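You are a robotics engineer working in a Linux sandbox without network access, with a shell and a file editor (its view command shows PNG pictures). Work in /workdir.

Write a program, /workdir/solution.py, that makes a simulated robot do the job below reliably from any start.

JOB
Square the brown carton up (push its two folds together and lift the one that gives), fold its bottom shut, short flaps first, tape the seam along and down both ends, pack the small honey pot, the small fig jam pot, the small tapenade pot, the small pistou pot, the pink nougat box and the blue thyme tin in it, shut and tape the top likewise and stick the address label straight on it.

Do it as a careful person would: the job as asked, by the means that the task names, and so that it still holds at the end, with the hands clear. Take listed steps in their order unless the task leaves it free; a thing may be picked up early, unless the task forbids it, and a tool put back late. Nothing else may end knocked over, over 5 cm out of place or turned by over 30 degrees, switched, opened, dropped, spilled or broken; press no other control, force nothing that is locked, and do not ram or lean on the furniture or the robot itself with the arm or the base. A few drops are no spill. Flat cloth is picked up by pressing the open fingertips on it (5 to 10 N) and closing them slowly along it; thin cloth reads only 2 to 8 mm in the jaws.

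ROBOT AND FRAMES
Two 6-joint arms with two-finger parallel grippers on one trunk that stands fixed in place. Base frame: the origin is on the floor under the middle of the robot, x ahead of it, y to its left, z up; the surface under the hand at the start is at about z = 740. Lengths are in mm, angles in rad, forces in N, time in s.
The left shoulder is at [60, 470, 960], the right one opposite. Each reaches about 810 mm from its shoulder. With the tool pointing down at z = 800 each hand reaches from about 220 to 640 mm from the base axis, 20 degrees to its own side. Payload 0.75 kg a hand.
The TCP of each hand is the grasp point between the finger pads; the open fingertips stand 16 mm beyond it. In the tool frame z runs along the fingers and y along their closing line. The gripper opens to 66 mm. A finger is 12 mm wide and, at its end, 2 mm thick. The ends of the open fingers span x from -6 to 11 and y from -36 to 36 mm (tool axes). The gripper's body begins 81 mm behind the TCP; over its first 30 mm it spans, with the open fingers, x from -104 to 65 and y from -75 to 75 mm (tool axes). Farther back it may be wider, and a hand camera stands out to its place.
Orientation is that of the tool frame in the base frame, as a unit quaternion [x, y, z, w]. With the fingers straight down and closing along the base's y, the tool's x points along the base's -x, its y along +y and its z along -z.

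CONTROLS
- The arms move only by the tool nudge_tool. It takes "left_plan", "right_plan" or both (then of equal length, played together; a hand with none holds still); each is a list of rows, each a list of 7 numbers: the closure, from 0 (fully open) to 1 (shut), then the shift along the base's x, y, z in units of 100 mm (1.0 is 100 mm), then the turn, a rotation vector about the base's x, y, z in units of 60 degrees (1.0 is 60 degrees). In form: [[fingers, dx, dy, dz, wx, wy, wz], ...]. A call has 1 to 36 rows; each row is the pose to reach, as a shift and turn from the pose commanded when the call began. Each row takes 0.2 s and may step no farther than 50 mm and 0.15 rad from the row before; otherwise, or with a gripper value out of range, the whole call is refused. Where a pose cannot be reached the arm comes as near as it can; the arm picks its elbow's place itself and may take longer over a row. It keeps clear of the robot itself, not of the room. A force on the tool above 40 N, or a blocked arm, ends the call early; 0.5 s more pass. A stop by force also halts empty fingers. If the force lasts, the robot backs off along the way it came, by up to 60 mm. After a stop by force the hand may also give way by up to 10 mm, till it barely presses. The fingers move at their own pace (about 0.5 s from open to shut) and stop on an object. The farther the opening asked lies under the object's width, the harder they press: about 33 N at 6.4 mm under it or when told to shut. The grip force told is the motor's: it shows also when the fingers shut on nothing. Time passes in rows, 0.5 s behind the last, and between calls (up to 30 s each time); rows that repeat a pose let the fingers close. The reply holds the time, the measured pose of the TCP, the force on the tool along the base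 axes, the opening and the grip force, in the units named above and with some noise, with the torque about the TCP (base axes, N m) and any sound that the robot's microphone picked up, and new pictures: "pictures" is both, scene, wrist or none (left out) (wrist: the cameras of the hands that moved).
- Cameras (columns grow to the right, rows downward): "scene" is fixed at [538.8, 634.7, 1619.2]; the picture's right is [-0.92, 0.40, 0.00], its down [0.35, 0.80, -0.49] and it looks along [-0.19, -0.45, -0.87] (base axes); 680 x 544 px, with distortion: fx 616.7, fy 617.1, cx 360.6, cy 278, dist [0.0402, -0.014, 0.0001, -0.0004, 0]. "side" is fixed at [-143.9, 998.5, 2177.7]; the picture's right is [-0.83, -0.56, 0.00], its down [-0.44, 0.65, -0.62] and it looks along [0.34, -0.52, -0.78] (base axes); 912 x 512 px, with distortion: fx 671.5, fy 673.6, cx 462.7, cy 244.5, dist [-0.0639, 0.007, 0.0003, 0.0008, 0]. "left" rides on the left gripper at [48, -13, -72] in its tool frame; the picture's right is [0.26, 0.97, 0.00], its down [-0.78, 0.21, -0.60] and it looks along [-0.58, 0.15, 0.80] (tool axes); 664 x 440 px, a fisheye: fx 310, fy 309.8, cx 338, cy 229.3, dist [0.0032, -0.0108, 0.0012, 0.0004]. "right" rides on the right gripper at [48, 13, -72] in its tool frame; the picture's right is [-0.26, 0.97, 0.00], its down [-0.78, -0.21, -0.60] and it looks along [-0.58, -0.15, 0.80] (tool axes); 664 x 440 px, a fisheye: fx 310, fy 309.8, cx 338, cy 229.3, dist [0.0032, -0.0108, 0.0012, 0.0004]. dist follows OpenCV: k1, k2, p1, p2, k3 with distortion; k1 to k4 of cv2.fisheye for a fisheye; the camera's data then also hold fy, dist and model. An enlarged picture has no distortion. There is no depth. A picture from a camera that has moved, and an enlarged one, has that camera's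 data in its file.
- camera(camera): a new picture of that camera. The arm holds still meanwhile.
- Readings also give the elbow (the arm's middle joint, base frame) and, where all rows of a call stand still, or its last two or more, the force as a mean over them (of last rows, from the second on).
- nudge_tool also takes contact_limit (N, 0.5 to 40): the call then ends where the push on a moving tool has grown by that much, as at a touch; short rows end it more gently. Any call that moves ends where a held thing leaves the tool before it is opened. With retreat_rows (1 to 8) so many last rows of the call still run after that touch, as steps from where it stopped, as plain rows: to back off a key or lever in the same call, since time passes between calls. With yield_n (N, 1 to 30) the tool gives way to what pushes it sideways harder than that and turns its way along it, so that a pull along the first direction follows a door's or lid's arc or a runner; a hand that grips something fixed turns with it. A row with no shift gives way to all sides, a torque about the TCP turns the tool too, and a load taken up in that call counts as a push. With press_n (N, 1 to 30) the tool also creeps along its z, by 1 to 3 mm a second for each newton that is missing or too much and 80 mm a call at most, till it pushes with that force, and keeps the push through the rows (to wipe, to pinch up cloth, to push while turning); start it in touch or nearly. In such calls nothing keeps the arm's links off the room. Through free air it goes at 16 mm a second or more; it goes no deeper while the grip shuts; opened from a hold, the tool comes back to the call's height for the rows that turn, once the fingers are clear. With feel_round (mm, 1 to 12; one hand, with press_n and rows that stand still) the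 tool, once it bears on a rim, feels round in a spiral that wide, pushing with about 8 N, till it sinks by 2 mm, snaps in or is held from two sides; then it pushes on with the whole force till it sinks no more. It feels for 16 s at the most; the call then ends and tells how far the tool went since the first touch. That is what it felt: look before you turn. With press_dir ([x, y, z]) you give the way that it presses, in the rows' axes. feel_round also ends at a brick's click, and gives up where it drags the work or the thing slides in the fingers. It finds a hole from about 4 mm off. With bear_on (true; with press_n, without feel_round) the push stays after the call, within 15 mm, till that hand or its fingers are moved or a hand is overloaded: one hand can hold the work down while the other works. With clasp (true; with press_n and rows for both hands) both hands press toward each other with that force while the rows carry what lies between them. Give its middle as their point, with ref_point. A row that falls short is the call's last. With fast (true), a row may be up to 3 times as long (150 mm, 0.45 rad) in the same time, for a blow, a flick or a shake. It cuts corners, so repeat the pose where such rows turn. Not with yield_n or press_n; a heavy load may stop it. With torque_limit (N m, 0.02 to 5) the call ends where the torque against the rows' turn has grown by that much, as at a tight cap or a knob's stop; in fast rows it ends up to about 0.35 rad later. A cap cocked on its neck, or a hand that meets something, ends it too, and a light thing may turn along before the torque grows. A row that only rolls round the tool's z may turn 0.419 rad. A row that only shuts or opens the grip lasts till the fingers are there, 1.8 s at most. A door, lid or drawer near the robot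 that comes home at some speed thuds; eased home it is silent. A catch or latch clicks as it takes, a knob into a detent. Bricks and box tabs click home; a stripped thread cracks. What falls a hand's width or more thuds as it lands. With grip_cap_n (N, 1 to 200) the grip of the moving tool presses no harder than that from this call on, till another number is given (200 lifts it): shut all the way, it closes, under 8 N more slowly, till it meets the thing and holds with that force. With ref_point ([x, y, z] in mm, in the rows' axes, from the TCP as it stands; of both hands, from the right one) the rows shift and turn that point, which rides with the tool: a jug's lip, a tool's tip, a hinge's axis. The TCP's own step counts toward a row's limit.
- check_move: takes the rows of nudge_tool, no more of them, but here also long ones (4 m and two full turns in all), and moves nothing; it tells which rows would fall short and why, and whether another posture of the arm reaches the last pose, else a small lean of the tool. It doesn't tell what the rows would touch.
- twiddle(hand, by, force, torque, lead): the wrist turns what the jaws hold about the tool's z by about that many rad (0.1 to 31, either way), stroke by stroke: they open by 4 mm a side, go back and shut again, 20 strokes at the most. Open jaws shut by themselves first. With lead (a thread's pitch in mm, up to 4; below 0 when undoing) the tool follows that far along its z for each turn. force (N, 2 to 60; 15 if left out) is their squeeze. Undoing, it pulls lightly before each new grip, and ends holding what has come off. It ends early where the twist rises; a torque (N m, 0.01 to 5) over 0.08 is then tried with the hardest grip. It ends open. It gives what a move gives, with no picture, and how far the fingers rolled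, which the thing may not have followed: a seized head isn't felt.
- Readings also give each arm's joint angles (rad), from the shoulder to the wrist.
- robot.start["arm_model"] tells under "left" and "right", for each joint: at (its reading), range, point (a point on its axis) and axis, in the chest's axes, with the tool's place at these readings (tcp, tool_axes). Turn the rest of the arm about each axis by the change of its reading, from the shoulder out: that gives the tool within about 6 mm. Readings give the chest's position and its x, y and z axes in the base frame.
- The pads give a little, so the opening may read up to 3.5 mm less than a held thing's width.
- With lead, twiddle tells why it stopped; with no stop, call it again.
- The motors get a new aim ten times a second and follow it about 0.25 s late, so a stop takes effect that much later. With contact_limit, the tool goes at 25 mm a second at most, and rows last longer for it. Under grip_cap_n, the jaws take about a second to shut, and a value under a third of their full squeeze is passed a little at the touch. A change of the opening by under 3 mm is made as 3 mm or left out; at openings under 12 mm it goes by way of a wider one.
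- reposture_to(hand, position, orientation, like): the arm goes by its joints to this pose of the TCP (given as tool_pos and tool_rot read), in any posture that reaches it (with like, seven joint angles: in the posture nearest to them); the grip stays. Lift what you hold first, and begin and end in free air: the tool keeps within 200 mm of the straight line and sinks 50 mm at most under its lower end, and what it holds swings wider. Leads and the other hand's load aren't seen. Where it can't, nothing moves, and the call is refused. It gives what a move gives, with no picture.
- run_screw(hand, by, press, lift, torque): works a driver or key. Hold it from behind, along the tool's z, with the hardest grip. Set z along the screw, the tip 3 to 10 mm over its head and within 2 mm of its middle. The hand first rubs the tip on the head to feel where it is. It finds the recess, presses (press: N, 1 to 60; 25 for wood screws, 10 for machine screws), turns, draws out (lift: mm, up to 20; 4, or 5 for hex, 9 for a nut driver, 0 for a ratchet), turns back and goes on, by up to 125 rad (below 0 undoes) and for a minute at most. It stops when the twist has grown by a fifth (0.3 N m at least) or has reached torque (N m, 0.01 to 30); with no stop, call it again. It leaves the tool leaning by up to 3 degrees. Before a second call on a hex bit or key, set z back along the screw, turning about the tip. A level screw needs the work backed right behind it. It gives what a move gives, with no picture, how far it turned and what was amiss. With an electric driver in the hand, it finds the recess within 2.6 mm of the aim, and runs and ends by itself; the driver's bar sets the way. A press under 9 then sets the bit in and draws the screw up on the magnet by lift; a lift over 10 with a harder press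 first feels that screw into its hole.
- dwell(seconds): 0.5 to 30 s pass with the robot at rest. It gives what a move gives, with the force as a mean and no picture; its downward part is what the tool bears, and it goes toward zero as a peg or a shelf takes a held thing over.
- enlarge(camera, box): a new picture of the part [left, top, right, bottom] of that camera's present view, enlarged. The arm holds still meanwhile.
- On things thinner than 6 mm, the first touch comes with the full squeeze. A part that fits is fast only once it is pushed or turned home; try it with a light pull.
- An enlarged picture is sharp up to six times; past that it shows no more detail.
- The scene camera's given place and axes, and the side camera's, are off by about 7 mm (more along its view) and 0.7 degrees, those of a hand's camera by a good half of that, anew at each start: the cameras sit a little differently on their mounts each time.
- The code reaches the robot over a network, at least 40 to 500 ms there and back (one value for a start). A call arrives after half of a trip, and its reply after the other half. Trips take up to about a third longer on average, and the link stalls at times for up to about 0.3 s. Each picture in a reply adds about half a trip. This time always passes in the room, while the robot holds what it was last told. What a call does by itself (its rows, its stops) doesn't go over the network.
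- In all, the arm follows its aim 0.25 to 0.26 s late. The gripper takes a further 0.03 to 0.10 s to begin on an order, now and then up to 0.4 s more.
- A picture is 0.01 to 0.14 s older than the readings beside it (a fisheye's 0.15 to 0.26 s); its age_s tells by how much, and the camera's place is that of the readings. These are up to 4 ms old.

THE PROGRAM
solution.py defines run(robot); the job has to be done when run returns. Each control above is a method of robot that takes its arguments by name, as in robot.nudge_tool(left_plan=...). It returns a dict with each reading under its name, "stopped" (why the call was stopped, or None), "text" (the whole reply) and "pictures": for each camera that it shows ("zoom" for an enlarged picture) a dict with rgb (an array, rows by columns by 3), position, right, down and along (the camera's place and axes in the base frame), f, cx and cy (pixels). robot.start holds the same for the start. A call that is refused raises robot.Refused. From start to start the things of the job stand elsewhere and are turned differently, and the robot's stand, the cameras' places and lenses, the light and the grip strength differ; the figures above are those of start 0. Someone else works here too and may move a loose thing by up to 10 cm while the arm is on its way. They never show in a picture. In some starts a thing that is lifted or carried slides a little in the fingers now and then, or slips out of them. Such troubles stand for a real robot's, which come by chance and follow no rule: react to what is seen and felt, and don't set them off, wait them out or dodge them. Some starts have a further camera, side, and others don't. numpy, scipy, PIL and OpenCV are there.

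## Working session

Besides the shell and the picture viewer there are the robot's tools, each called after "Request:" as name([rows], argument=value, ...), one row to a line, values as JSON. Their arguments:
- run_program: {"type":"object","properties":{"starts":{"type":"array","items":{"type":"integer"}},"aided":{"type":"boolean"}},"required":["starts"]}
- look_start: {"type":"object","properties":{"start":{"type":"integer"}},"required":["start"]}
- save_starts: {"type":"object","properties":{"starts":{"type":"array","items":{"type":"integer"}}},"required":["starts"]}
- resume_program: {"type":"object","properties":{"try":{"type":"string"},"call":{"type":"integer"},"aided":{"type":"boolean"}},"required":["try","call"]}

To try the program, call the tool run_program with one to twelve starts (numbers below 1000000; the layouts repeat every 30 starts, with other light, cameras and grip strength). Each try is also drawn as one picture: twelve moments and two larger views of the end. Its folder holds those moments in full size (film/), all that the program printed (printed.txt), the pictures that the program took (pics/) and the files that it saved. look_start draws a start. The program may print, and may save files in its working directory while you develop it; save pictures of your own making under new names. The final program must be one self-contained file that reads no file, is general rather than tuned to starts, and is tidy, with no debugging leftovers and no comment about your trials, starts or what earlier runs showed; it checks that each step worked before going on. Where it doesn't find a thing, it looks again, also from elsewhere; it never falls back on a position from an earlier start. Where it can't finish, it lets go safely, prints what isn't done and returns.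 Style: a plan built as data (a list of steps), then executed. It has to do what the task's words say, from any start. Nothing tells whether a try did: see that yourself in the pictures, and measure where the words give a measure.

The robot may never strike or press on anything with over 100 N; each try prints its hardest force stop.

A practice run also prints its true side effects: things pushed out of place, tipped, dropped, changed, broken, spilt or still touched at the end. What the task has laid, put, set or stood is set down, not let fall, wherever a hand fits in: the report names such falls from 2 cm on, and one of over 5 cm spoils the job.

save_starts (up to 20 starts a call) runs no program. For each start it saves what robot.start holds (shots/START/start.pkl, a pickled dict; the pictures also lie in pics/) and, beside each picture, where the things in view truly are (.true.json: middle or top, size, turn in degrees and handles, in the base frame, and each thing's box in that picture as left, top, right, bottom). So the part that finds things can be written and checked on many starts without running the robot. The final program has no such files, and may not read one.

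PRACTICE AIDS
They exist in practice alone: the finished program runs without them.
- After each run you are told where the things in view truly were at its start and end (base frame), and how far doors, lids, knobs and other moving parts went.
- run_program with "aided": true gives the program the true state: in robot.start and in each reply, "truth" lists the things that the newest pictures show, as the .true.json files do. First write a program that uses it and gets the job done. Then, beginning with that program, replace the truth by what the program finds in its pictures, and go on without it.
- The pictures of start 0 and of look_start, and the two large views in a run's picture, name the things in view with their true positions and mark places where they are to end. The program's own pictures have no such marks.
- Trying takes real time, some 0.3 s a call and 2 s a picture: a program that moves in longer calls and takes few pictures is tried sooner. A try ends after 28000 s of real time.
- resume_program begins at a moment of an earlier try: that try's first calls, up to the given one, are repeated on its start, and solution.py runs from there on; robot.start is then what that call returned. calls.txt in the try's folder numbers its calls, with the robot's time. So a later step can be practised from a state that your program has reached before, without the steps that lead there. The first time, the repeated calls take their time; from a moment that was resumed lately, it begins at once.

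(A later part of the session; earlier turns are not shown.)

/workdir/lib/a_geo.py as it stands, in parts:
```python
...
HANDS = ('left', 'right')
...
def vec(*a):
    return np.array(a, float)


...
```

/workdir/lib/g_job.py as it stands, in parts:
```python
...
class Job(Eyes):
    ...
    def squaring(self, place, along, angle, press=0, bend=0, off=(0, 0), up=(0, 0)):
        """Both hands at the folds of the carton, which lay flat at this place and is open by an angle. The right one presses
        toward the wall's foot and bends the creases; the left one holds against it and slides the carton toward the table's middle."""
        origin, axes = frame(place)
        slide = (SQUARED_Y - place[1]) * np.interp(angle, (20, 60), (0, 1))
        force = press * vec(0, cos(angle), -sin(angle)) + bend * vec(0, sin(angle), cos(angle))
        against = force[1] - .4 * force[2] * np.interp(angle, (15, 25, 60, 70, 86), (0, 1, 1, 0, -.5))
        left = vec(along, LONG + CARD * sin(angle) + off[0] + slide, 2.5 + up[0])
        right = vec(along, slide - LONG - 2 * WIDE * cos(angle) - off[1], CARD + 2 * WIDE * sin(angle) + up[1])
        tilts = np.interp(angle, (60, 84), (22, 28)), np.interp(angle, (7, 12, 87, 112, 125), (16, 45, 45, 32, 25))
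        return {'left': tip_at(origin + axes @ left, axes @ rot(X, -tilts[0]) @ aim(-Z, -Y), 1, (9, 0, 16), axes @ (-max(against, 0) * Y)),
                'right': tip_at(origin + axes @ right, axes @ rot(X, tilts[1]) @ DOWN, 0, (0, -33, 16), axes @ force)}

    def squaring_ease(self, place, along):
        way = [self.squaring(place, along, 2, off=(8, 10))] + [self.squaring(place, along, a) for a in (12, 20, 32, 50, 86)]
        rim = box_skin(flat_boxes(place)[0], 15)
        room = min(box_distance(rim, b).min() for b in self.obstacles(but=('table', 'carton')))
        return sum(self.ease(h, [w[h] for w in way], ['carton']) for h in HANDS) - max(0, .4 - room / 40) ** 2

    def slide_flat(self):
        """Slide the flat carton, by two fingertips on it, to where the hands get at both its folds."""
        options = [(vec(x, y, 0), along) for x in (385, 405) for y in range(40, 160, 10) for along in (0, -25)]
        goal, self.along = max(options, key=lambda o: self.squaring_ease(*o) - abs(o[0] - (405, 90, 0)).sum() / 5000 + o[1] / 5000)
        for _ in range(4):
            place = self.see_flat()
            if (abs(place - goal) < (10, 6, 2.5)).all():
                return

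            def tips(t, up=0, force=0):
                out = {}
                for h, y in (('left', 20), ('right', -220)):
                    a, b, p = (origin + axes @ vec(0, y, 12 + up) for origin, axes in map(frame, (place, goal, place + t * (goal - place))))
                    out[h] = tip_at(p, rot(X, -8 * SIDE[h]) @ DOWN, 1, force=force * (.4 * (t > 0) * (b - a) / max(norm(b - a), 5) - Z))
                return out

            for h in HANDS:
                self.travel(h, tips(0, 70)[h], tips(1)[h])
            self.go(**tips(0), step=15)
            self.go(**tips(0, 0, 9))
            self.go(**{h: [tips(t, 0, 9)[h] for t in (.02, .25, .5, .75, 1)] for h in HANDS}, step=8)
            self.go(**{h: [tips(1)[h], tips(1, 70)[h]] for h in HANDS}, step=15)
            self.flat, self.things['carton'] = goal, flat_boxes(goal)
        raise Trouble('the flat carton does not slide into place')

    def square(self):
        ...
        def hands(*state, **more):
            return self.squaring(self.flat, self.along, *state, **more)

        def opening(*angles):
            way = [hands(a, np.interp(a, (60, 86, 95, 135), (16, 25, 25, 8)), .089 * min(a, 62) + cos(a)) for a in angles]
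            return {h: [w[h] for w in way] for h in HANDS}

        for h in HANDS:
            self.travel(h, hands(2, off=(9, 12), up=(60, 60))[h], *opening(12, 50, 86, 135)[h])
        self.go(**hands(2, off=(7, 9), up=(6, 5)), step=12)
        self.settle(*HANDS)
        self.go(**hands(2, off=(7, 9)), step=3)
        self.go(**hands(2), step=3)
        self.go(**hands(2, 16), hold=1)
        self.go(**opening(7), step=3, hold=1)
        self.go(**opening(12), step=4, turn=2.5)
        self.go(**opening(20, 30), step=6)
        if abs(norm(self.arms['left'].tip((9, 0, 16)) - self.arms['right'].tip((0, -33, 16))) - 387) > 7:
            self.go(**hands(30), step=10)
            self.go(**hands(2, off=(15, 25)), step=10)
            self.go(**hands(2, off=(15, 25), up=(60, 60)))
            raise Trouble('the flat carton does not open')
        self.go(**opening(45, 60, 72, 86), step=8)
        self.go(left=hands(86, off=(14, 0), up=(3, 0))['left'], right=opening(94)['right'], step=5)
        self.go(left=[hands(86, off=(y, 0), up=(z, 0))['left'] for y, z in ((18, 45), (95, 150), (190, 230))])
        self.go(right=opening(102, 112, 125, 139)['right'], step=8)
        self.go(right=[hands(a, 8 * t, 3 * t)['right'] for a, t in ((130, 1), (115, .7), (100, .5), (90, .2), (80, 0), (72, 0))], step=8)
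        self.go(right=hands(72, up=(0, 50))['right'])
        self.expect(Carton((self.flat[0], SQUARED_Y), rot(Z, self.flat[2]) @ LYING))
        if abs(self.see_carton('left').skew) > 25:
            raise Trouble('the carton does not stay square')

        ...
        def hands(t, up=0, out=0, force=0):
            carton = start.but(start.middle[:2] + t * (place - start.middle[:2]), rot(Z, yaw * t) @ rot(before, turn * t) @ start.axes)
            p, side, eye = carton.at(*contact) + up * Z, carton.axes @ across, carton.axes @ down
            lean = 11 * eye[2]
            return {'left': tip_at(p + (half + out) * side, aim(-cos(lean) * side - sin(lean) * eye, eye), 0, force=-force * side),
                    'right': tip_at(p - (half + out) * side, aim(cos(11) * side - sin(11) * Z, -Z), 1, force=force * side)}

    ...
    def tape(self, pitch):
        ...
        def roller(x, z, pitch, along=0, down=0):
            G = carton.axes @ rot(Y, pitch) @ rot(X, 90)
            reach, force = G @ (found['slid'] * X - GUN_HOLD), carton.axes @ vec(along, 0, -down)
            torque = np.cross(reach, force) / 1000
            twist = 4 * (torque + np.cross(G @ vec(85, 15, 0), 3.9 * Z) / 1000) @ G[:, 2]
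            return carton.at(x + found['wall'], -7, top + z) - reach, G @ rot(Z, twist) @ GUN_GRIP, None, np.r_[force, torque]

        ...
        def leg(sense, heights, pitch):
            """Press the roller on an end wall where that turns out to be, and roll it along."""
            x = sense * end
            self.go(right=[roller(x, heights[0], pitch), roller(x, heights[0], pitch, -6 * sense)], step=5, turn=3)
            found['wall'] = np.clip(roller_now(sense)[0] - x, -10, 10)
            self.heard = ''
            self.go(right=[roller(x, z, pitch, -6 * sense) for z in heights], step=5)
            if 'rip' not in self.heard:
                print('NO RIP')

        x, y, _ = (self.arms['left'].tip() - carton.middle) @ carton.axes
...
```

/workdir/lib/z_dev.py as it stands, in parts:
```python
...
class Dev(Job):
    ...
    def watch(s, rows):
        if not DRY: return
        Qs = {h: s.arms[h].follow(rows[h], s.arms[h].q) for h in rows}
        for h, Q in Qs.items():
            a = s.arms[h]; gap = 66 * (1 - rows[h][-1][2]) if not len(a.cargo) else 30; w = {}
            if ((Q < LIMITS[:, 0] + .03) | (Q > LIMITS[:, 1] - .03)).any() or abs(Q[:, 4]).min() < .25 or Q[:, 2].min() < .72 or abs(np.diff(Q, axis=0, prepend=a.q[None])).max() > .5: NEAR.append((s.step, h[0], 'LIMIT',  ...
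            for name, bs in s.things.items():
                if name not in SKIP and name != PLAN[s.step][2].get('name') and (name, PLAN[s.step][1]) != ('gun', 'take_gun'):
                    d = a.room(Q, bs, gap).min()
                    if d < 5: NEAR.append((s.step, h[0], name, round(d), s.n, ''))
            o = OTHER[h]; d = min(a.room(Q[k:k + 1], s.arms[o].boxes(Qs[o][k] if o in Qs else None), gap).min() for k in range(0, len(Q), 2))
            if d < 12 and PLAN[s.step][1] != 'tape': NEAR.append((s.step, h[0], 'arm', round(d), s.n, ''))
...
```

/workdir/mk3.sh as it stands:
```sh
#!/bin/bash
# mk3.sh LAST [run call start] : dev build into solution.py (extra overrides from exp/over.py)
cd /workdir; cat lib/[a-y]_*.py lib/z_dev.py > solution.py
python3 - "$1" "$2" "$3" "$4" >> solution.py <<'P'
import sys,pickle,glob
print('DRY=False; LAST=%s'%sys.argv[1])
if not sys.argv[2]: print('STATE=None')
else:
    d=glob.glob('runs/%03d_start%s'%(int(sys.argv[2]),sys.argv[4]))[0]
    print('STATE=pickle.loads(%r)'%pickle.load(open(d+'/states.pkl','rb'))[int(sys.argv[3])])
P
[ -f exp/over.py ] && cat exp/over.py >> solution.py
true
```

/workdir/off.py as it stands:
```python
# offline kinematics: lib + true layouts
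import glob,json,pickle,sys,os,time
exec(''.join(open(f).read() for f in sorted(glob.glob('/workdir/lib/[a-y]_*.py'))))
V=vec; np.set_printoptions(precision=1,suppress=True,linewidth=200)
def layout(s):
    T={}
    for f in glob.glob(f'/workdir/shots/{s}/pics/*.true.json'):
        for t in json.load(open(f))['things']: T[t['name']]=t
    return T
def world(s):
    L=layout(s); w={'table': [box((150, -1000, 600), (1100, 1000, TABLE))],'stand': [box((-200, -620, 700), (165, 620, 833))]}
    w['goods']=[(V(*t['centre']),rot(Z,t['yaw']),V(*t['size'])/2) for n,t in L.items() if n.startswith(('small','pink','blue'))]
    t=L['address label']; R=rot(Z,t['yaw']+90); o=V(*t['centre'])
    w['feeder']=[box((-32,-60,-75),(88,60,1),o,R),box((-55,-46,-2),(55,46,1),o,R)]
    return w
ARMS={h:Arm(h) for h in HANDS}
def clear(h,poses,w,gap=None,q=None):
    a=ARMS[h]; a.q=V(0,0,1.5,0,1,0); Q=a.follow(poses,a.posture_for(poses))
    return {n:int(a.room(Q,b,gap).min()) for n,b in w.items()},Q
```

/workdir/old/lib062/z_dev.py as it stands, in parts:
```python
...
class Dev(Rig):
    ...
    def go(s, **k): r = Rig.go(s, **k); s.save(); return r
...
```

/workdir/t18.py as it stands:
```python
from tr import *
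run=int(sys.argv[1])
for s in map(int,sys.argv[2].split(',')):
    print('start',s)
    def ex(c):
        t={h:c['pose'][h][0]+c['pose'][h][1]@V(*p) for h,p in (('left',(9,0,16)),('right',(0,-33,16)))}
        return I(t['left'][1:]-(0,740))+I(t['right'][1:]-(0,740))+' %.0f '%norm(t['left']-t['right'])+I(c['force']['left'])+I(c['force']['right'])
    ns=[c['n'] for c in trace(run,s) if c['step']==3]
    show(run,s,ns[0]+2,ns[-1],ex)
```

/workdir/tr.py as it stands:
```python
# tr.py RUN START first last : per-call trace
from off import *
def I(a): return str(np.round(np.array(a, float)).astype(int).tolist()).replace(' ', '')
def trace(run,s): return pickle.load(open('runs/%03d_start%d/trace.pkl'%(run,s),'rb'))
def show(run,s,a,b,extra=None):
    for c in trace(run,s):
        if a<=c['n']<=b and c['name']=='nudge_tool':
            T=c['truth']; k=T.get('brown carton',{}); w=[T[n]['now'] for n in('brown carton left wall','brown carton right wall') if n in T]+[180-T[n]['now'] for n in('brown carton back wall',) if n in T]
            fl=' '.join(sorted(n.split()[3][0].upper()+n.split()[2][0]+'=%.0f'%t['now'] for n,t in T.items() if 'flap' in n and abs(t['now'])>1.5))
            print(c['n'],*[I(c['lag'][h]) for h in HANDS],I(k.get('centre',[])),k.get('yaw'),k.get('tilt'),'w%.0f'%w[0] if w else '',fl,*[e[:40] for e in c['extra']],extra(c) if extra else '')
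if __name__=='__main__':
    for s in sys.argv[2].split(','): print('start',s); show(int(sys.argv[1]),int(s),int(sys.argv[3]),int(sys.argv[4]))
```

View /workdir/v/a.png

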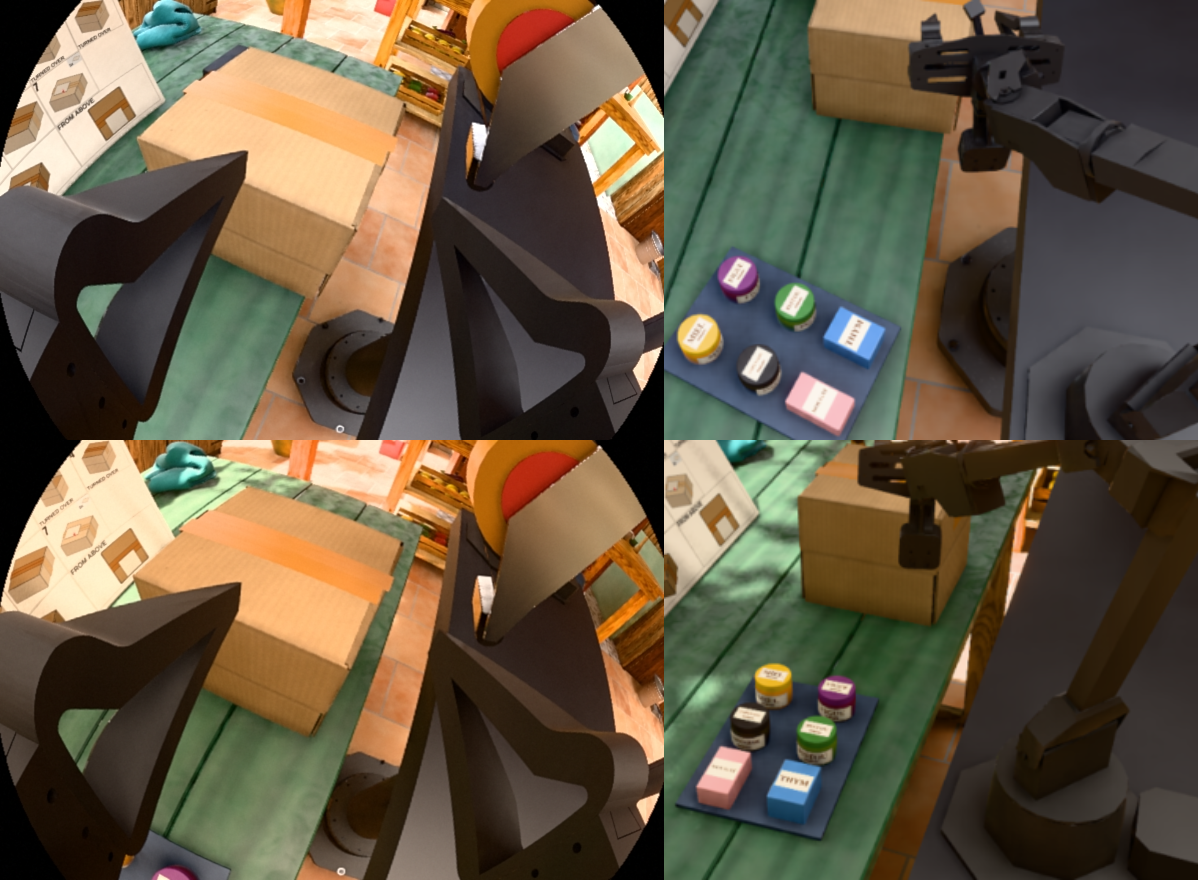

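```bash
cd /workdir
python3 - <<'E'
s=open('lib/g_job.py').read()
s=s.replace("tilts = np.interp(angle, (60, 84), (22, 28)), np.interp(angle, (7, 12, 87, 112, 125), (16, 45, 45, 32, 25))","tilts = np.interp(angle, (30, 60, 84), (17, 22, 28)), np.interp(angle, (10, 45, 87, 112), (14, 35, 40, 32))")
s=s.replace("np.interp(a, (60, 86, 95, 135), (16, 25, 25, 8))","np.interp(a, (60, 86, 95, 102, 112, 125), (16, 25, 25, 15, 8, 3))")
s=s.replace("opening(102, 112, 125, 139)","opening(102, 112, 125, 135.5)")
s=s.replace("""        self.go(right=[hands(a, 8 * t, 3 * t)['right'] for a, t in ((130, 1), (115, .7), (100, .5), (90, .2), (80, 0), (72, 0))], step=8)
        self.go(right=hands(72, up=(0, 50))['right'])
""","""        self.go(right=[hands(a, 0, bend, up=(0, up))['right'] for a, bend, up in ((130, 3, 1), (115, 1, 1), (100, 0, 2), (88, 0, 3))], step=8)
        self.go(right=hands(86, off=(0, 30), up=(0, 50))['right'], step=12)
""")
s=s.replace("hands(2, off=(9, 12), up=(60, 60))","hands(2, off=(7, 7), up=(60, 60))").replace("off=(7, 9)","off=(7, 7)").replace("off=(8, 10))] +","off=(7, 7))] +")
s=s.replace("""        self.go(**opening(12), step=4, turn=2.5)
        self.go(**opening(20, 30), step=6)
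""","""        self.go(**opening(12, 20, 30), step=6)
""")
s=s.replace("""            self.go(**hands(30), step=10)
            self.go(**hands(2, off=(15, 25)), step=10)
            self.go(**hands(2, off=(15, 25), up=(60, 60)))
""","""            self.go(**hands(30))
            self.go(**{h: [hands(a)[h] for a in (20, 10, 4)] for h in HANDS}, step=10)
            self.go(**{h: [hands(4, off=(8, 8), up=(z, z))[h] for z in (0, 60)] for h in HANDS}, step=10)
""")
s=s.replace("options = [(vec(x, y, 0), along) for x in (385, 405) for y in range(40, 160, 10) for along in (0, -25)]","options = [(vec(x, y, 0), along) for x in (385, 405) for y in range(50, 160, 10) for along in (0, -25)]")
s=s.replace("""            self.heard = ''
            self.go(right=[roller(x, z, pitch, -6 * sense) for z in heights], step=5)
            if 'rip' not in self.heard:
                print('NO RIP')
""","""            self.go(right=[roller(x, z, pitch, -6 * sense) for z in heights], step=5)
""")
open('lib/g_job.py','w').write(s)
E
./mk3.sh 4; export OMP_NUM_THREADS=1; sed -i 's/if d < 5: NEAR/if d < 8: NEAR/' lib/z_dev.py; ./mk3.sh 4; time python3 dry3.py
```

```text
sim 106 s, cpu 3 s
2 r LIMIT 1 5:-6 #13 [[38,61,35,6,79,37],[38,65,37,7,73,36]]
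3 l fig jam pot 2 23:-3 29:6 #31 
3 l honey pot 3 18:-3 28:2 4:4 #31 
3 l pistou pot 2 17:1 20:5 #31 
3 l thyme tin 4 20:5 17:6 0:7 16:7 #31 
3 r feeder 2 10:0 16:8 #23 
real	0m48.817s
user	1m30.422s
sys	0m0.350s
```

```bash
cd /workdir; sed -i 's/for x in (385, 405) for y in range(50, 160, 10)/for x in (360, 380, 400) for y in range(50, 160, 10)/' lib/g_job.py; ./mk3.sh 5; export OMP_NUM_THREADS=1; time python3 dry3.py; ./mk3.sh 99
```

```text
sim 136 s, cpu 6 s
2 r LIMIT 1 5:-6 #13 [[38,61,35,6,79,37],[38,65,37,7,73,36]]
3 l fig jam pot 1 23:-3 #31 
3 l honey pot 2 23:-1 28:4 #31 
3 l pistou pot 1 17:2 #31 
3 l thyme tin 2 20:5 17:6 #31 
real	1m6.728s
user	1m58.643s
sys	0m0.416s
```

Request:
run_program(starts=[10,16,18,24], aided=true)

```text
start 10: the program ran to its end; ended at 558 s after 264 calls; force stops 0; side effects: none; picture: runs/065_start10/film.png
truly, at the start (base frame, mm): brown carton middle [381.0, 119.0, 742.0], turned -99.0 degrees; small honey pot middle [317.0, 321.0, 769.0], turned 115.0 degrees; brown carton inside top [342.0, 126.0, 838.0], turned -99.0 degrees; small fig jam pot middle [280.0, 401.0, 769.0], turned 115.0 degrees; small tapenade pot middle [391.0, 356.0, 769.0], turned 115.0 degrees; small pistou pot middle [354.0, 436.0, 769.0], turned 115.0 degrees; pink nougat box middle [466.0, 391.0, 762.0], turned 115.0 degrees; blue thyme tin middle [428.0, 470.0, 765.0], turned 115.0 degrees; address label middle [440.0, -253.0, 815.0], turned -88.0 degrees; brown carton back bottom flap middle [257.0, -53.0, 752.0], turned to 0.0 degrees (shut 90.0, open 0.0); brown carton left bottom flap middle [294.0, 144.0, 749.0], turned to 0.0 degrees (shut 90.0, open 0.0); brown carton front bottom flap middle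 [289.0, 135.0, 742.0], turned to 0.0 degrees (shut 90.0, open 0.0); brown carton back wall middle [350.0, -68.0, 752.0], turned to 178.0 degrees (shut 90.0, open 0.0); preserves board middle [373.0, 396.0, 744.0], turned 115.0 degrees; brown carton left wall middle [383.0, 129.0, 749.0], turned to 2.0 degrees (shut 90.0, open 0.0); brown carton back top flap middle [443.0, -83.0, 752.0], turned to 0.0 degrees (shut 90.0, open 0.0)
truly, at the end (base frame, mm): brown carton middle [404.0, 173.0, 787.0], turned 0.0 degrees; small honey pot middle [469.0, 46.0, 768.0], turned 35.0 degrees; brown carton inside top [404.0, 76.0, 748.0], turned 0.0 degrees; small fig jam pot middle [280.0, 401.0, 769.0], turned 115.0 degrees; small tapenade pot middle [391.0, 356.0, 769.0], turned 115.0 degrees; small pistou pot middle [354.0, 436.0, 769.0], turned 115.0 degrees; pink nougat box middle [465.0, 391.0, 762.0], turned 115.0 degrees; blue thyme tin middle [428.0, 470.0, 765.0], turned 115.0 degrees; address label middle [440.0, -253.0, 815.0], turned -88.0 degrees; brown carton right top flap middle [512.0, 76.0, 877.0], turned to 1.0 degrees (shut 90.0, open 0.0); brown carton back top flap middle [408.0, -20.0, 881.0], turned to 0.3 degrees (shut 90.0, open 0.0); brown carton front top flap middle [404.0, 172.0, 881.0], turned to 1.4 degrees (shut 90.0, open 0.0); brown carton left top flap middle [299.0, 77.0, 877.0], turned to 0.0 degrees (shut 90.0, open 0.0); brown carton right wall middle [513.0, 76.0, 787.0], turned to 88.4 degrees (shut 90.0, open 0.0); brown carton back wall middle [408.0, -20.0, 787.0], turned to 91.6 degrees (shut 90.0, open 0.0); brown carton right bottom flap middle [465.0, 75.0, 745.0], turned to 89.8 degrees (shut 90.0, open 0.0)
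truly, parts that move: brown carton back bottom flap turns from 90 (shut) to 0 (open) degrees: 0 at the start, -0.2 to 90.3 on the way, 90.1 at the end; brown carton left bottom flap turns from 90 (shut) to 0 (open) degrees: 0 at the start, 0 to 124.9 on the way, 89.8 at the end; brown carton front bottom flap turns from 90 (shut) to 0 (open) degrees: 0 at the start, -1.2 to 90.4 on the way, 90.1 at the end; brown carton back wall turns from 90 (shut) to 0 (open) degrees: 178 at the start, 45 to 178 on the way, 91.6 at the end; brown carton left wall turns from 90 (shut) to 0 (open) degrees: 2 at the start, 2 to 135 on the way, 88.4 at the end; brown carton back top flap turns from 90 (shut) to 0 (open) degrees: 0 at the start, 0 to 0.7 on the way, 0.3 at the end; brown carton right top flap turns from 90 (shut) to 0 (open) degrees: -0 at the start, -0 to 1 on the way, 1 at the end; brown carton left top flap turns from 90 (shut) to 0 (open) degrees: 0 at the start, 0 to 0 on the way, 0 at the end
[0] #0 0s calibrate
  gauge [-7.8  1.6 -0.3]
[1] #56 99s survey
[2] #62 105s slide_flat
  flat [373,121,-9] off [0. 0. 0.]
  flat [356,122,1] off [-3.8  1.7  0.7]
[3] #77 129s square
  carton off [0,-39,0,23] flaps [0,0,0,0] 
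[4] #96 175s tip
  carton off [-1,1,-2,-2] flaps [0,0,0,0] 
[5] #112 209s fold_short
  carton off [-1,2,0,-1] flaps [66,65,1,0] 
[6] #125 238s swing
  carton off [-5,-3,0,2] flaps [66,65,0,0] 
[7] #136 259s fold_long
  carton off [-4,14,0,1] flaps [90,90,87,90] 
[8] #170 344s take_gun
  gun off [0,0,0] 0
[9] #181 367s tape
  heard heard: ripheard: ripheard: ripheard: rip, rip, ripheard: ripheard: ripheard: snap [90,90,90,90]
[10] #201 427s put_gun
[11] #207 448s other_end
[12] #207 448s tip
  carton off [-1,1,2,0] flaps [0,0,0,0] res 3/8
[13] #222 478s tip
  carton off [6,1,0,-1] flaps [0,0,0,0] 
[14] #236 506s shove
  carton off [0,3,-1,-2] flaps [1,0,1,0] 
[15] #245 522s pack
  in [63,-30,-19] 35.0 0
[16] #262 556s pack
TROUBLE 16 263 reposture_to was refused: it found no way there; nothing moved ['pack', 'see_good', 'look', 'travel', 'call', 'call']

start 16: the program ran to its end; ended at 151 s after 96 calls; force stops 0; side effects: none; picture: runs/065_start16/film.png
truly, at the start (base frame, mm): brown carton middle [357.0, 73.0, 742.0], turned -86.0 degrees; small honey pot middle [375.0, 471.0, 769.0], turned -14.0 degrees; brown carton inside top [318.0, 70.0, 838.0], turned -86.0 degrees; small fig jam pot middle [461.0, 449.0, 769.0], turned -14.0 degrees; small tapenade pot middle [355.0, 391.0, 769.0], turned -14.0 degrees; small pistou pot middle [440.0, 369.0, 769.0], turned -14.0 degrees; pink nougat box middle [335.0, 312.0, 762.0], turned -14.0 degrees; blue thyme tin middle [420.0, 290.0, 765.0], turned -14.0 degrees; address label middle [431.0, -306.0, 815.0], turned -84.0 degrees; brown carton left wall middle [356.0, 83.0, 749.0], turned to 2.0 degrees (shut 90.0, open 0.0); brown carton back wall middle [370.0, -117.0, 752.0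], turned to 178.0 degrees (shut 90.0, open 0.0); brown carton left bottom flap middle [267.0, 77.0, 749.0], turned to 0.0 degrees (shut 90.0, open 0.0); brown carton front bottom flap middle [264.0, 66.0, 742.0], turned to 0.0 degrees (shut 90.0, open 0.0); brown carton left top flap middle [446.0, 89.0, 749.0], turned to 0.0 degrees (shut 90.0, open 0.0); preserves board middle [398.0, 380.0, 744.0], turned -14.0 degrees; brown carton back bottom flap middle [277.0, -123.0, 752.0], turned to 0.0 degrees (shut 90.0, open 0.0)
truly, at the end (base frame, mm): brown carton middle [364.0, -20.0, 742.0], turned -89.0 degrees; small honey pot middle [375.0, 471.0, 769.0], turned -14.0 degrees; brown carton inside top [324.0, -21.0, 838.0], turned -89.0 degrees; small fig jam pot middle [461.0, 449.0, 769.0], turned -14.0 degrees; small tapenade pot middle [355.0, 391.0, 769.0], turned -14.0 degrees; small pistou pot middle [440.0, 369.0, 769.0], turned -14.0 degrees; pink nougat box middle [335.0, 312.0, 762.0], turned -14.0 degrees; blue thyme tin middle [420.0, 290.0, 765.0], turned -14.0 degrees; address label middle [431.0, -306.0, 815.0], turned -84.0 degrees; brown carton back wall middle [366.0, -101.0, 917.0], turned to 115.5 degrees (shut 90.0, open 0.0); brown carton back bottom flap middle [272.0, -103.0, 917.0], turned to 0.0 degrees (shut 90.0, open 0.0); brown carton back top flap middle [459.0, -99.0, 917.0], turned to 0.0 degrees (shut 90.0, open 0.0); brown carton right wall middle [367.0, -167.0, 829.0], turned to 64.5 degrees (shut 90.0, open 0.0); brown carton right bottom flap middle [277.0, -169.0, 829.0], turned to -0.0 degrees (shut 90.0, open 0.0); brown carton right top flap middle [457.0, -165.0, 829.0], turned to -0.0 degrees (shut 90.0, open 0.0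); brown carton left wall middle [362.0, 46.0, 830.0], turned to 64.5 degrees (shut 90.0, open 0.0)
truly, parts that move: brown carton left wall turns from 90 (shut) to 0 (open) degrees: 2 at the start, 2 to 135 on the way, 64.5 at the end; brown carton back wall turns from 90 (shut) to 0 (open) degrees: 178 at the start, 45 to 178 on the way, 115.5 at the end; brown carton left bottom flap turns from 90 (shut) to 0 (open) degrees: 0 at the start, 0 to 0 on the way, 0 at the end; brown carton front bottom flap turns from 90 (shut) to 0 (open) degrees: 0 at the start, 0 to 0.6 on the way, 0.6 at the end; brown carton left top flap turns from 90 (shut) to 0 (open) degrees: 0 at the start, 0 to 0 on the way, 0 at the end; brown carton back bottom flap turns from 90 (shut) to 0 (open) degrees: 0 at the start, 0 to 0 on the way, 0 at the end; brown carton back top flap turns from 90 (shut) to 0 (open) degrees: 0 at the start, 0 to 0 on the way, 0 at the end; brown carton right bottom flap turns from 90 (shut) to 0 (open) degrees: -0 at the start, -0 to -0 on the way, -0 at the end
[0] #0 0s calibrate
  gauge [-6.   3.1 -0.1]
[1] #56 84s survey
[2] #62 90s slide_flat
  flat [351,76,4] off [0. 0. 0.]
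  flat [357,96,1] off [-3.  -3.9  0.9]
[3] #77 110s square
  carton off [2,-43,0,25] flaps [0,0,0,0] 
TROUBLE 3 96 the carton does not stay square ['square']

start 18: the program ran to its end; ended at 174 s after 105 calls; force stops 1, the hardest at 40 N; side effects: pc carton right is still touched; pc carton left is still touched; picture: runs/065_start18/film.png
truly, at the start (base frame, mm): brown carton middle [434.0, 68.0, 742.0], turned -80.0 degrees; small honey pot middle [392.0, 293.0, 769.0], turned 122.0 degrees; brown carton inside top [396.0, 61.0, 838.0], turned -80.0 degrees; small fig jam pot middle [346.0, 368.0, 769.0], turned 122.0 degrees; small tapenade pot middle [462.0, 336.0, 769.0], turned 122.0 degrees; small pistou pot middle [415.0, 411.0, 769.0], turned 122.0 degrees; pink nougat box middle [531.0, 379.0, 762.0], turned 122.0 degrees; blue thyme tin middle [485.0, 454.0, 765.0], turned 122.0 degrees; address label middle [457.0, -307.0, 815.0], turned -86.0 degrees; brown carton left bottom flap middle [344.0, 62.0, 749.0], turned to 0.0 degrees (shut 90.0, open 0.0); brown carton front bottom flap middle [342.0, 52.0, 742.0], turned to 0.0 degrees (shut 90.0, open 0.0); brown carton left wall middle [433.0, 78.0, 749.0], turned to 2.0 degrees (shut 90.0, open 0.0); brown carton back bottom flap middle [375.0, -135.0, 752.0], turned to 0.0 degrees (shut 90.0, open 0.0); brown carton right bottom flap middle [381.0, -145.0, 745.0], turned to -0.0 degrees (shut 90.0, open 0.0); brown carton back wall middle [468.0, -119.0, 752.0], turned to 178.0 degrees (shut 90.0, open 0.0); brown carton left top flap middle [521.0, 94.0, 749.0], turned to 0.0 degrees (shut 90.0, open 0.0)
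truly, at the end (base frame, mm): brown carton middle [356.0, -54.0, 742.0], turned -91.0 degrees; small honey pot middle [392.0, 293.0, 769.0], turned 122.0 degrees; brown carton inside top [317.0, -54.0, 839.0], turned -91.0 degrees; small fig jam pot middle [346.0, 368.0, 769.0], turned 122.0 degrees; small tapenade pot middle [462.0, 336.0, 769.0], turned 122.0 degrees; small pistou pot middle [415.0, 411.0, 769.0], turned 122.0 degrees; pink nougat box middle [531.0, 379.0, 762.0], turned 122.0 degrees; blue thyme tin middle [485.0, 454.0, 765.0], turned 122.0 degrees; address label middle [457.0, -307.0, 815.0], turned -86.0 degrees; brown carton left wall middle [357.0, 53.0, 839.0], turned to 90.4 degrees (shut 90.0, open 0.0); brown carton right wall middle [355.0, -160.0, 839.0], turned to 90.4 degrees (shut 90.0, open 0.0); brown carton right top flap middle [445.0, -161.0, 839.0], turned to -0.0 degrees (shut 90.0, open 0.0); brown carton left bottom flap middle [267.0, 54.0, 839.0], turned to 0.0 degrees (shut 90.0, open 0.0); brown carton left top flap middle [447.0, 52.0, 839.0], turned to 0.0 degrees (shut 90.0, open 0.0); brown carton right bottom flap middle [265.0, -159.0, 839.0], turned to -0.0 degrees (shut 90.0, open 0.0); brown carton back wall middle [356.0, -53.0, 935.0], turned to 89.6 degrees (shut 90.0, open 0.0)
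truly, parts that move: brown carton left bottom flap turns from 90 (shut) to 0 (open) degrees: 0 at the start, 0 to 0 on the way, 0 at the end; brown carton front bottom flap turns from 90 (shut) to 0 (open) degrees: 0 at the start, 0 to 1.1 on the way, 1.1 at the end; brown carton left wall turns from 90 (shut) to 0 (open) degrees: 2 at the start, 2 to 135 on the way, 90.4 at the end; brown carton back bottom flap turns from 90 (shut) to 0 (open) degrees: 0 at the start, 0 to 0 on the way, 0 at the end; brown carton right bottom flap turns from 90 (shut) to 0 (open) degrees: -0 at the start, -0 to -0 on the way, -0 at the end; brown carton back wall turns from 90 (shut) to 0 (open) degrees: 178 at the start, 45 to 178 on the way, 89.6 at the end; brown carton left top flap turns from 90 (shut) to 0 (open) degrees: 0 at the start, 0 to 0 on the way, 0 at the end; brown carton back top flap turns from 90 (shut) to 0 (open) degrees: 0 at the start, 0 to 0 on the way, 0 at the end
[0] #0 0s calibrate
  gauge [ 2.8 -3.2 -0.5]
[1] #56 87s survey
[2] #62 92s slide_flat
  flat [437,65,10] off [0. 0. 0.]
  flat [358,90,1] off [-2.   0.4  0.5]
[3] #77 116s square
  carton off [2,-43,0,25] flaps [0,0,0,0] 
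[4] #96 158s tip
   #105 STOPPED stopped in row 2 (right hand): the force on the tool passed its limit at 40 N (the readings are from after the
TROUBLE 4 105 a move was stopped: stopped in row 2 (right hand): the force on the tool passed its limit at 40 N (the readings are from after the stop); the commanded pose is now the measured one ['tip', 'go']

start 24: the program ran to its end; ended at 581 s after 264 calls; force stops 0; side effects: none; picture: runs/065_start24/film.png
truly, at the start (base frame, mm): brown carton middle [403.0, 68.0, 742.0], turned -86.0 degrees; small honey pot middle [315.0, 296.0, 769.0], turned 104.0 degrees; brown carton inside top [364.0, 65.0, 838.0], turned -86.0 degrees; small fig jam pot middle [294.0, 381.0, 769.0], turned 104.0 degrees; small tapenade pot middle [395.0, 315.0, 769.0], turned 104.0 degrees; small pistou pot middle [374.0, 401.0, 769.0], turned 104.0 degrees; pink nougat box middle [474.0, 335.0, 762.0], turned 104.0 degrees; blue thyme tin middle [454.0, 420.0, 765.0], turned 104.0 degrees; address label middle [451.0, -292.0, 815.0], turned -103.0 degrees; brown carton left bottom flap middle [313.0, 72.0, 749.0], turned to 0.0 degrees (shut 90.0, open 0.0); brown carton front bottom flap middle [309.0, 61.0, 742.0], turned to 0.0 degrees (shut 90.0, open 0.0); brown carton left wall middle [402.0, 78.0, 749.0], turned to 2.0 degrees (shut 90.0, open 0.0); brown carton back bottom flap middle [323.0, -128.0, 752.0], turned to 0.0 degrees (shut 90.0, open 0.0); brown carton back wall middle [417.0, -121.0, 752.0], turned to 178.0 degrees (shut 90.0, open 0.0); brown carton right bottom flap middle [328.0, -138.0, 745.0], turned to -0.0 degrees (shut 90.0, open 0.0); brown carton right wall middle [418.0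, -131.0, 745.0], turned to 2.0 degrees (shut 90.0, open 0.0)
truly, at the end (base frame, mm): brown carton middle [399.0, 169.0, 787.0], turned 0.0 degrees; small honey pot middle [469.0, 40.0, 768.0], turned 24.0 degrees; brown carton inside top [398.0, 72.0, 748.0], turned 0.0 degrees; small fig jam pot middle [294.0, 381.0, 769.0], turned 104.0 degrees; small tapenade pot middle [395.0, 315.0, 769.0], turned 104.0 degrees; small pistou pot middle [374.0, 401.0, 769.0], turned 104.0 degrees; pink nougat box middle [474.0, 335.0, 762.0], turned 104.0 degrees; blue thyme tin middle [454.0, 420.0, 765.0], turned 104.0 degrees; address label middle [451.0, -292.0, 815.0], turned -103.0 degrees; brown carton right top flap middle [507.0, 72.0, 877.0], turned to 1.1 degrees (shut 90.0, open 0.0); brown carton back top flap middle [404.0, -25.0, 881.0], turned to 0.2 degrees (shut 90.0, open 0.0); brown carton front top flap middle [399.0, 168.0, 881.0], turned to 0.7 degrees (shut 90.0, open 0.0); brown carton left top flap middle [295.0, 72.0, 877.0], turned to 0.0 degrees (shut 90.0, open 0.0); brown carton right wall middle [508.0, 72.0, 787.0], turned to 88.0 degrees (shut 90.0, open 0.0); brown carton back wall middle [404.0, -25.0, 787.0], turned to 92.0 degrees (shut 90.0, open 0.0); brown carton right bottom flap middle [460.0, 70.0, 746.0], turned to 89.9 degrees (shut 90.0, open 0.0)
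truly, parts that move: brown carton left bottom flap turns from 90 (shut) to 0 (open) degrees: 0 at the start, 0 to 123.8 on the way, 89.9 at the end; brown carton front bottom flap turns from 90 (shut) to 0 (open) degrees: 0 at the start, -1.1 to 90.4 on the way, 90.1 at the end; brown carton left wall turns from 90 (shut) to 0 (open) degrees: 2 at the start, 2 to 135 on the way, 88 at the end; brown carton back bottom flap turns from 90 (shut) to 0 (open) degrees: 0 at the start, -0.3 to 90.3 on the way, 90.1 at the end; brown carton back wall turns from 90 (shut) to 0 (open) degrees: 178 at the start, 45 to 178 on the way, 92 at the end; brown carton right bottom flap turns from 90 (shut) to 0 (open) degrees: -0 at the start, -0 to 124.5 on the way, 89.9 at the end; brown carton right wall turns from 90 (shut) to 0 (open) degrees: 2 at the start, 2 to 135 on the way, 88 at the end; brown carton back top flap turns from 90 (shut) to 0 (open) degrees: 0 at the start, 0 to 2.1 on the way, 0.2 at the end
[0] #0 0s calibrate
  gauge [-2.8  6.4  1.1]
[1] #56 103s survey
[2] #62 110s slide_flat
  flat [400,74,5] off [0. 0. 0.]
  flat [359,91,1] off [-1.1  0.6  1.1]
[3] #77 136s square
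  carton off [-1,-36,0,21] flaps [0,0,0,0] 
[4] #96 182s tip
  carton off [-1,0,-1,-2] flaps [0,0,0,0] 
[5] #112 218s fold_short
  carton off [-2,1,1,-1] flaps [66,66,0,0] 
[6] #125 248s swing
  carton off [-5,-3,1,2] flaps [66,66,0,0] 
[7] #136 270s fold_long
  carton off [-7,12,0,2] flaps [90,90,87,90] 
[8] #170 356s take_gun
  gun off [0,0,0] 0
[9] #181 380s tape
  heard heard: ripheard: ripheard: ripheard: ripheard: rip, rip, ripheard: ripheard: snap [90,90,90,90]
[10] #201 442s put_gun
[11] #207 465s other_end
[12] #207 465s tip
  carton off [2,2,3,0] flaps [0,0,0,0] res 4/8
[13] #221 494s tip
  carton off [7,1,0,-2] flaps [0,0,0,0] 
[14] #236 528s shove
  carton off [1,3,1,-2] flaps [1,0,1,0] 
[15] #245 544s pack
  in [67,-32,-19] 24.0 0
[16] #262 579s pack
TROUBLE 16 263 reposture_to was refused: it found no way there; nothing moved ['pack', 'see_good', 'look', 'travel', 'call', 'call']
```

```bash
cd /workdir; python3 t18.py 65 18,24 | grep -E "^(start|8[89]|9)"; python3 tr.py 65 18 97 106;  tail -5 runs/065_start24/calls.txt | cut -c1-400; cat lib/f_eyes.py
```

```text
start 18
88 [0,0,1] [1,-1,-1] [359,-11,742] -89.0 1 w94  [108,6][-107,192] 285 [5,-6,-4][-1,-5,22]
89 [0,1,1] [0,0,-1] [358,-11,742] -89.0 1 w94  [286,233][-105,192] 393 [0,-2,-5][0,-6,20]
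90 [0,2,2] [1,-2,2] [357,-13,742] -89.0 0 w135  [286,235][15,139] 288 [0,-2,-3][-4,-10,7]
91 [1,2,3] [0,0,-1] [357,-15,742] -89.0 0 w89  [286,236][-126,196] 414 [0,-1,-2][6,5,0]
92 [1,2,3] [1,-1,-1] [357,-15,742] -89.0 0 w68  [286,236][-164,242] 449 [0,0,-2][1,0,-5]
93 [1,1,4] [1,-1,-1] [357,-15,742] -89.0 0 w66  [285,236][-164,242] 449 [4,-2,-1][0,0,-4]
start 24
88 [2,0,1] [3,0,0] [364,-16,742] -90.0 0 w94  [109,7][-105,193] 284 [6,-5,-5][-3,-6,21]
89 [1,0,0] [3,1,0] [364,-16,742] -91.0 0 w94  [284,233][-105,193] 391 [1,-1,-4][-2,-3,22]
90 [1,0,2] [0,0,3] [360,-18,742] -90.0 0 w135  [284,235][16,140] 284 [3,-2,-2][-7,-12,10]
91 [2,0,2] [0,0,-2] [359,-21,742] -90.0 0 w89  [284,235][-125,195] 412 [2,-1,-2][7,6,-1]
92 [2,0,3] [0,0,-2] [359,-21,742] -90.0 0 w71  [284,235][-162,241] 447 [2,-1,-2][-1,2,-4]
93 [1,0,3] [0,0,-2] [359,-21,742] -90.0 0 w69  [285,236][-162,242] 447 [-2,-1,-3][-1,0,-5]
start 18
99 [-2,-1,4] [2,-2,1] [357,-15,742] -89.0 0 w65  
103 [4,6,3] [6,-7,1] [361,-15,742] -89.0 0 w71  
104 [9,7,5] [10,-9,1] [366,-23,742] -89.0 0 w74  
105 [3,3,-6] [2,-3,-6] [356,-54,742] -91.0 0 w90  
259 573.2 s nudge_tool
260 577.1 s nudge_tool
261 578.6 s dwell
262 579.0 s camera
263 580.5 s nudge_tool

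# ---------------------------------------------------------------- finding things

def flat_edges():
    """The outline of the flat carton's upper layer, with the slots between its flaps."""
    half = [(42, 105.4), (42, 102.3), (138.5, 102.3), (138.5, -82.2), (48, -82.2), (48, -88.3), (142.3, -88.3),
            (142.3, -292.7), (45.5, -292.7), (45.5, -295.5)]
    return polygon([(x, y, TABLE + np.interp(y, (-85, 105), (13.5, 7))) for x, y in [(-x, y) for x, y in half] + half[::-1]], 8)


def finger_edges():
    """The two edges that the hand's camera sees of each open finger, in the tool's frame."""
    t = np.linspace(.12, 1, 14)[:, None]
    lines = (vec(4.96, 29.98, 12), vec(-4.14, 32.35, -14), -X - Y), (vec(11.6, 31.16, 12), vec(17.14, 41.55, -14), X + Y)
    return np.concatenate([np.stack([a + (b - a) * t, unit(b - a) + 0 * t, out + 0 * t]) * [1, s, 1] for a, b, out in lines for s in (-1, 1)], 1)


FLAT_EDGES, FINGER_EDGES = flat_edges(), finger_edges()
ARM_SPREAD = vec(1, 1, 1, 2, 2, 4, 4, 4, 4, .4, .4, .4, .4, .4, .4, .2, .2, .2)


def fit_camera(view, camera, edges, like, spread):
    """Shift and turn a camera until the edges lie on those in its picture. Gives the change and the match."""
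    view, found = copy.copy(view), []

    def nudged(x):
        return camera[0] + x[:3], expm(np.radians(x[3:])) @ camera[1]

    def measure(x, reach):
        view.camera = nudged(x)
        found.append(Match(view, edges, like, reach))
        return lambda x: found[-1].misfit(edges[0], nudged(x))

    x = refine(np.zeros(6), spread, measure, (25, 18, 12, 8, 5, 3, 3))
    return x, found[-1]


def camera_mount(views):
    """How a hand's camera is off its given place, from where it sees the open fingers."""
    view = copy.copy(views[0])
    view.rgb, view.free = np.mean([v.rgb for v in views], 0), np.ones_like(view.free)
    return fit_camera(view, view.mount, FINGER_EDGES, dark, vec(2.6, 2.6, 2.6, .15, .15, .15))[0]


def find_flat(view, place, span):
    """The flat carton's rough place, and its outline in this picture."""
    place, _ = search([view], FLAT_EDGES, brown, place, span, 14)
    return place, fit_camera(view, view.camera, moved(FLAT_EDGES, place), brown, vec(20, 20, 20, 4, 4, 4))[1]


def calibration(matches, mounts, place):
    """The errors of both arms and the flat carton's place that explain all views of it, and each view's misfit."""
    def misfits(x):
        points, errors = moved(FLAT_EDGES, x[36:])[0], dict(zip(HANDS, (x[:18], x[18:36])))
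        return [m.misfit(points, m.view.pose(errors[m.view.arm.name])) for m in matches]

    x = np.r_[np.zeros(12), mounts['left'], np.zeros(12), mounts['right'], place]
    x = refine(x, np.r_[ARM_SPREAD, ARM_SPREAD, 50, 50, 20], lambda *_: lambda x: np.concatenate(misfits(x)), (200, 60, 20, 6, 3, 3))
    return dict(zip(HANDS, (x[:18], x[18:36]))), x[36:], np.array([np.median(abs(r)) for r in misfits(x)])


# Views of the flat carton that tell the joints' errors apart: azimuth, elevation, distance, roll, wrist posture.
CALIBRATION_VIEWS = [(140, 55, 260, 150, 0), (200, 35, 390, 90, 0), (110, 40, 340, 120, 0), (120, 45, 390, 15, 0),
                     (130, 35, 410, -105, 1), (90, 40, 390, 165, 1), (80, 35, 400, -75, 1)]


class Eyes(Rig):
    """Takes the hands' cameras to where they see things, and measures these."""

    def viewpoint(self, hand, point, azimuth, elevation, distance, roll, pitch=24):
        """The pose from which a hand's camera looks at a point; the azimuth runs from ahead round the hand's own side."""
        s = SIDE[hand]
        away = vec(cos(elevation) * cos(azimuth), s * cos(elevation) * sin(azimuth), sin(elevation))
        R = aim(-away, Z) @ rot(Z, roll * s) @ rot(Y, pitch)
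        return point + away * distance - R @ vec(48, 0, -72), R, 0

    def view(self, hand):
        self.call('dwell', seconds=.5)
        return View(self.arms[hand], self.arms[OTHER[hand]], self.call('camera', camera=hand)['pictures'][hand])

    def look(self, hand, point, azimuth, elevation, distance):
        """A view of a point from about this direction, from a place that is easy to get to."""
        arm, options = self.arms[hand], []
        for a, e, roll in product((0, -20, 20, -45, 45), (0, -12, 12, -24), range(0, 360, 30)):
            pose = self.viewpoint(hand, point, azimuth + a, elevation + e, distance, roll, 18)
            try:
                postures = arm.joints(*pose[:2])
            except Trouble:
                continue
            options += [(abs(a) / 30 + abs(e) / 12 + abs(sin(roll)) / 2 + norm(q - arm.q) / 2, wrist, q, pose) for wrist, q in enumerate(postures)
                        if (q > LIMITS[:, 0] + .15).all() and (q < LIMITS[:, 1] - .15).all() and abs(q[4]) > .3 and q[2] > .75]
        boxes = self.obstacles(hand)
        for _, wrist, q, pose in sorted(options, key=lambda o: o[0]):
            if arm.room(q[None], boxes, 66).min() > 28:
                self.travel(hand, pose, wrist=wrist)
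                return self.view(hand)
        raise Trouble(f'the {hand} hand has no place to look from')

    def calibrate(self):
        """Find the flat carton and use it as the target that shows how the arms' readings are off."""
        self.things['unknown'] = [box((150, -1000, TABLE), (1100, 1000, TABLE + 90))]
        place, span = vec(420, 95, 5), (110, 110, 30)
        place, _ = find_flat(self.view('right'), place, span)
        matches, mounts = [], {}
        for hand in HANDS[::-1]:
            views = []
            for *where, wrist in CALIBRATION_VIEWS:
                origin, axes = frame(place)
                try:
                    self.travel(hand, self.viewpoint(hand, origin - 95 * axes[:, 1], *where), wrist=wrist)
                except Trouble:
                    continue
                views.append(self.view(hand))
                match = find_flat(views[-1], place, (110, 110, 30))[1]
                if match.share > .45:
                    matches.append(match)
            if sum(m.view.arm.name == hand for m in matches) < 4:
                raise Trouble(f'the {hand} camera did not see the flat carton')
            mounts[hand] = camera_mount(views)
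            self.travel(hand, self.viewpoint(hand, vec(450, 380 * SIDE[hand], 770), 180, 75, 300, 180))
        errors, self.flat, misfits = calibration(matches, mounts, place)
        if np.sort(misfits)[-2] > 1.6:
            raise Trouble('the views of the flat carton disagree')
        for hand, arm in self.arms.items():
            arm.errors = errors[hand]
            arm.goal = arm.pose()
        self.things['carton'] = flat_boxes(self.flat)
```

```bash
cd /workdir; cat runs/028_start3/printed.txt | cut -c1-170 | tail -22; tail -14 runs/028_start3/calls.txt; cat exp/e11.py | head -40; python3 t18.py 63 28 | tail -7
```

```text
   #27 [403.0, 22.0, 742.0] -92.0 0 Wb=69 Wl=111 Wr=111
  r [ -1.4   1.3 151.2] [-1.3  3.1  4.2] [ -9.1 -10.1   0.4]   #28 [400.0, 6.0, 742.0] -92.0 0 Wb=50 Wl=130 Wr=130
  r [  8.6  33.5 138.9] [ 7.5  0.7 23.7] [ -7.9 -14.4  12.1]   #29 [408.0, 25.0, 742.0] -92.0 0 Wb=45 Wl=135 Wr=135
  r [ 16.9  55.3 138.4] [15.1  4.5 48.9] [-10.7 -19.4  22.2]   #30 [416.0, 47.0, 742.0] -92.0 0 Wb=45 Wl=135 Wr=135
  r [ -0.1  -7.7 171.3] [0.2 1.8 2.4] [10.3 13.3  2. ]   #31 [405.0, 26.0, 742.0] -92.0 0 Wb=61 Wl=119 Wr=119
  r [ -0.8 -71.4 192.5] [1.7 0.4 0.9] [9.  9.7 1.7]   #32 [405.0, 26.0, 742.0] -92.0 0 Wb=81 Wl=99 Wr=99
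  r [  -3.3 -104.   195.2] [0.4 1.  0.7] [ 8.7  8.7 -0.1]   #33 [405.0, 26.0, 742.0] -92.0 0 Wb=91 Wl=89 Wr=89
  r [  -4.9 -137.7  192. ] [-0.1  0.4  0.4] [8.3 7.1 0.4]   #34 [405.0, 26.0, 742.0] -92.0 0 Wb=91 Wl=89 Wr=89
  r [  -6.  -169.5  182.8] [-0.1  0.8 -0.2] [ 7.3  7.  -1. ]   #35 [405.0, 26.0, 742.0] -92.0 0 Wb=91 Wr=89
   #37 [405.0, 26.0, 742.0] -92.0 0 Wb=91 Wl=89 Wr=89
24 53.9 s nudge_tool
25 56.0 s nudge_tool
26 58.5 s nudge_tool
27 58.9 s camera
28 61.3 s nudge_tool
29 63.4 s nudge_tool
30 65.1 s nudge_tool
31 69.1 s nudge_tool
32 72.0 s nudge_tool
33 73.9 s nudge_tool
34 75.8 s nudge_tool
35 77.7 s nudge_tool
36 79.2 s nudge_tool
37 79.5 s camera
def run(robot):
    g=Rig2(robot,state=STATE); g.state(); c=V(403,22,740); Q=rot(Z,-2)
    T=lambda t: Q@rot(X,t)@DOWN
    W=lambda y,z: c+Q@V(0,y,z)
    def P(): print('  r',g.tp('right',-33)-c,g.tp('right',-33)-g.aim['right'][0]-g.aim['right'][1]@V(0,-33,16),g.force('right'),end=''); g.state(None)
    def C(a,s=0): a=np.radians(a); return W(-105-(190-s)*np.cos(a),3.5+(190-s)*np.sin(a))
    for a in (125,140,150):
        g.go(right=tip(C(a,10)-4*Z,T(25),-33),step=8); P()
    for aa in ((140,130,120),(110,100),(90,),(80,),(70,)):
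        g.go(right=[tip(C(a,-1),T(25),-33) for a in aa],step=8); P()
    g.go(right=tip(C(70,-50),T(30),-33),step=25); g.state()
89 [13,20,-7] [11,0,21] [397,30,746] -89.0 2 w83  [137,9][-105,192] 304 [7,4,-7][-1,-7,13]
90 [1,-2,1] [10,2,19] [394,39,742] -88.0 0 w79  [308,231][-104,190] 414 [0,-1,-4][-1,-6,14]
91 [2,-1,2] [13,4,52] [401,37,742] -91.0 0 w135  [309,233][67,140] 259 [1,-1,-3][-10,-21,26]
92 [3,-1,4] [-1,27,7] [387,15,742] -91.0 0 w80  [309,234][-133,190] 444 [0,-1,-2][6,8,0]
93 [3,-1,4] [-1,1,-1] [387,15,742] -91.0 0 w79  [309,234][-159,182] 471 [3,-1,-2][7,7,0]
94 [3,-1,4] [1,1,-3] [387,15,742] -91.0 0 w79  [309,234][-176,226] 485 [1,-2,0][0,2,-4]
95 [3,-1,4] [0,1,-2] [387,15,742] -91.0 0 w79  [309,234][-176,227] 485 [0,0,-2][1,1,-4]
```

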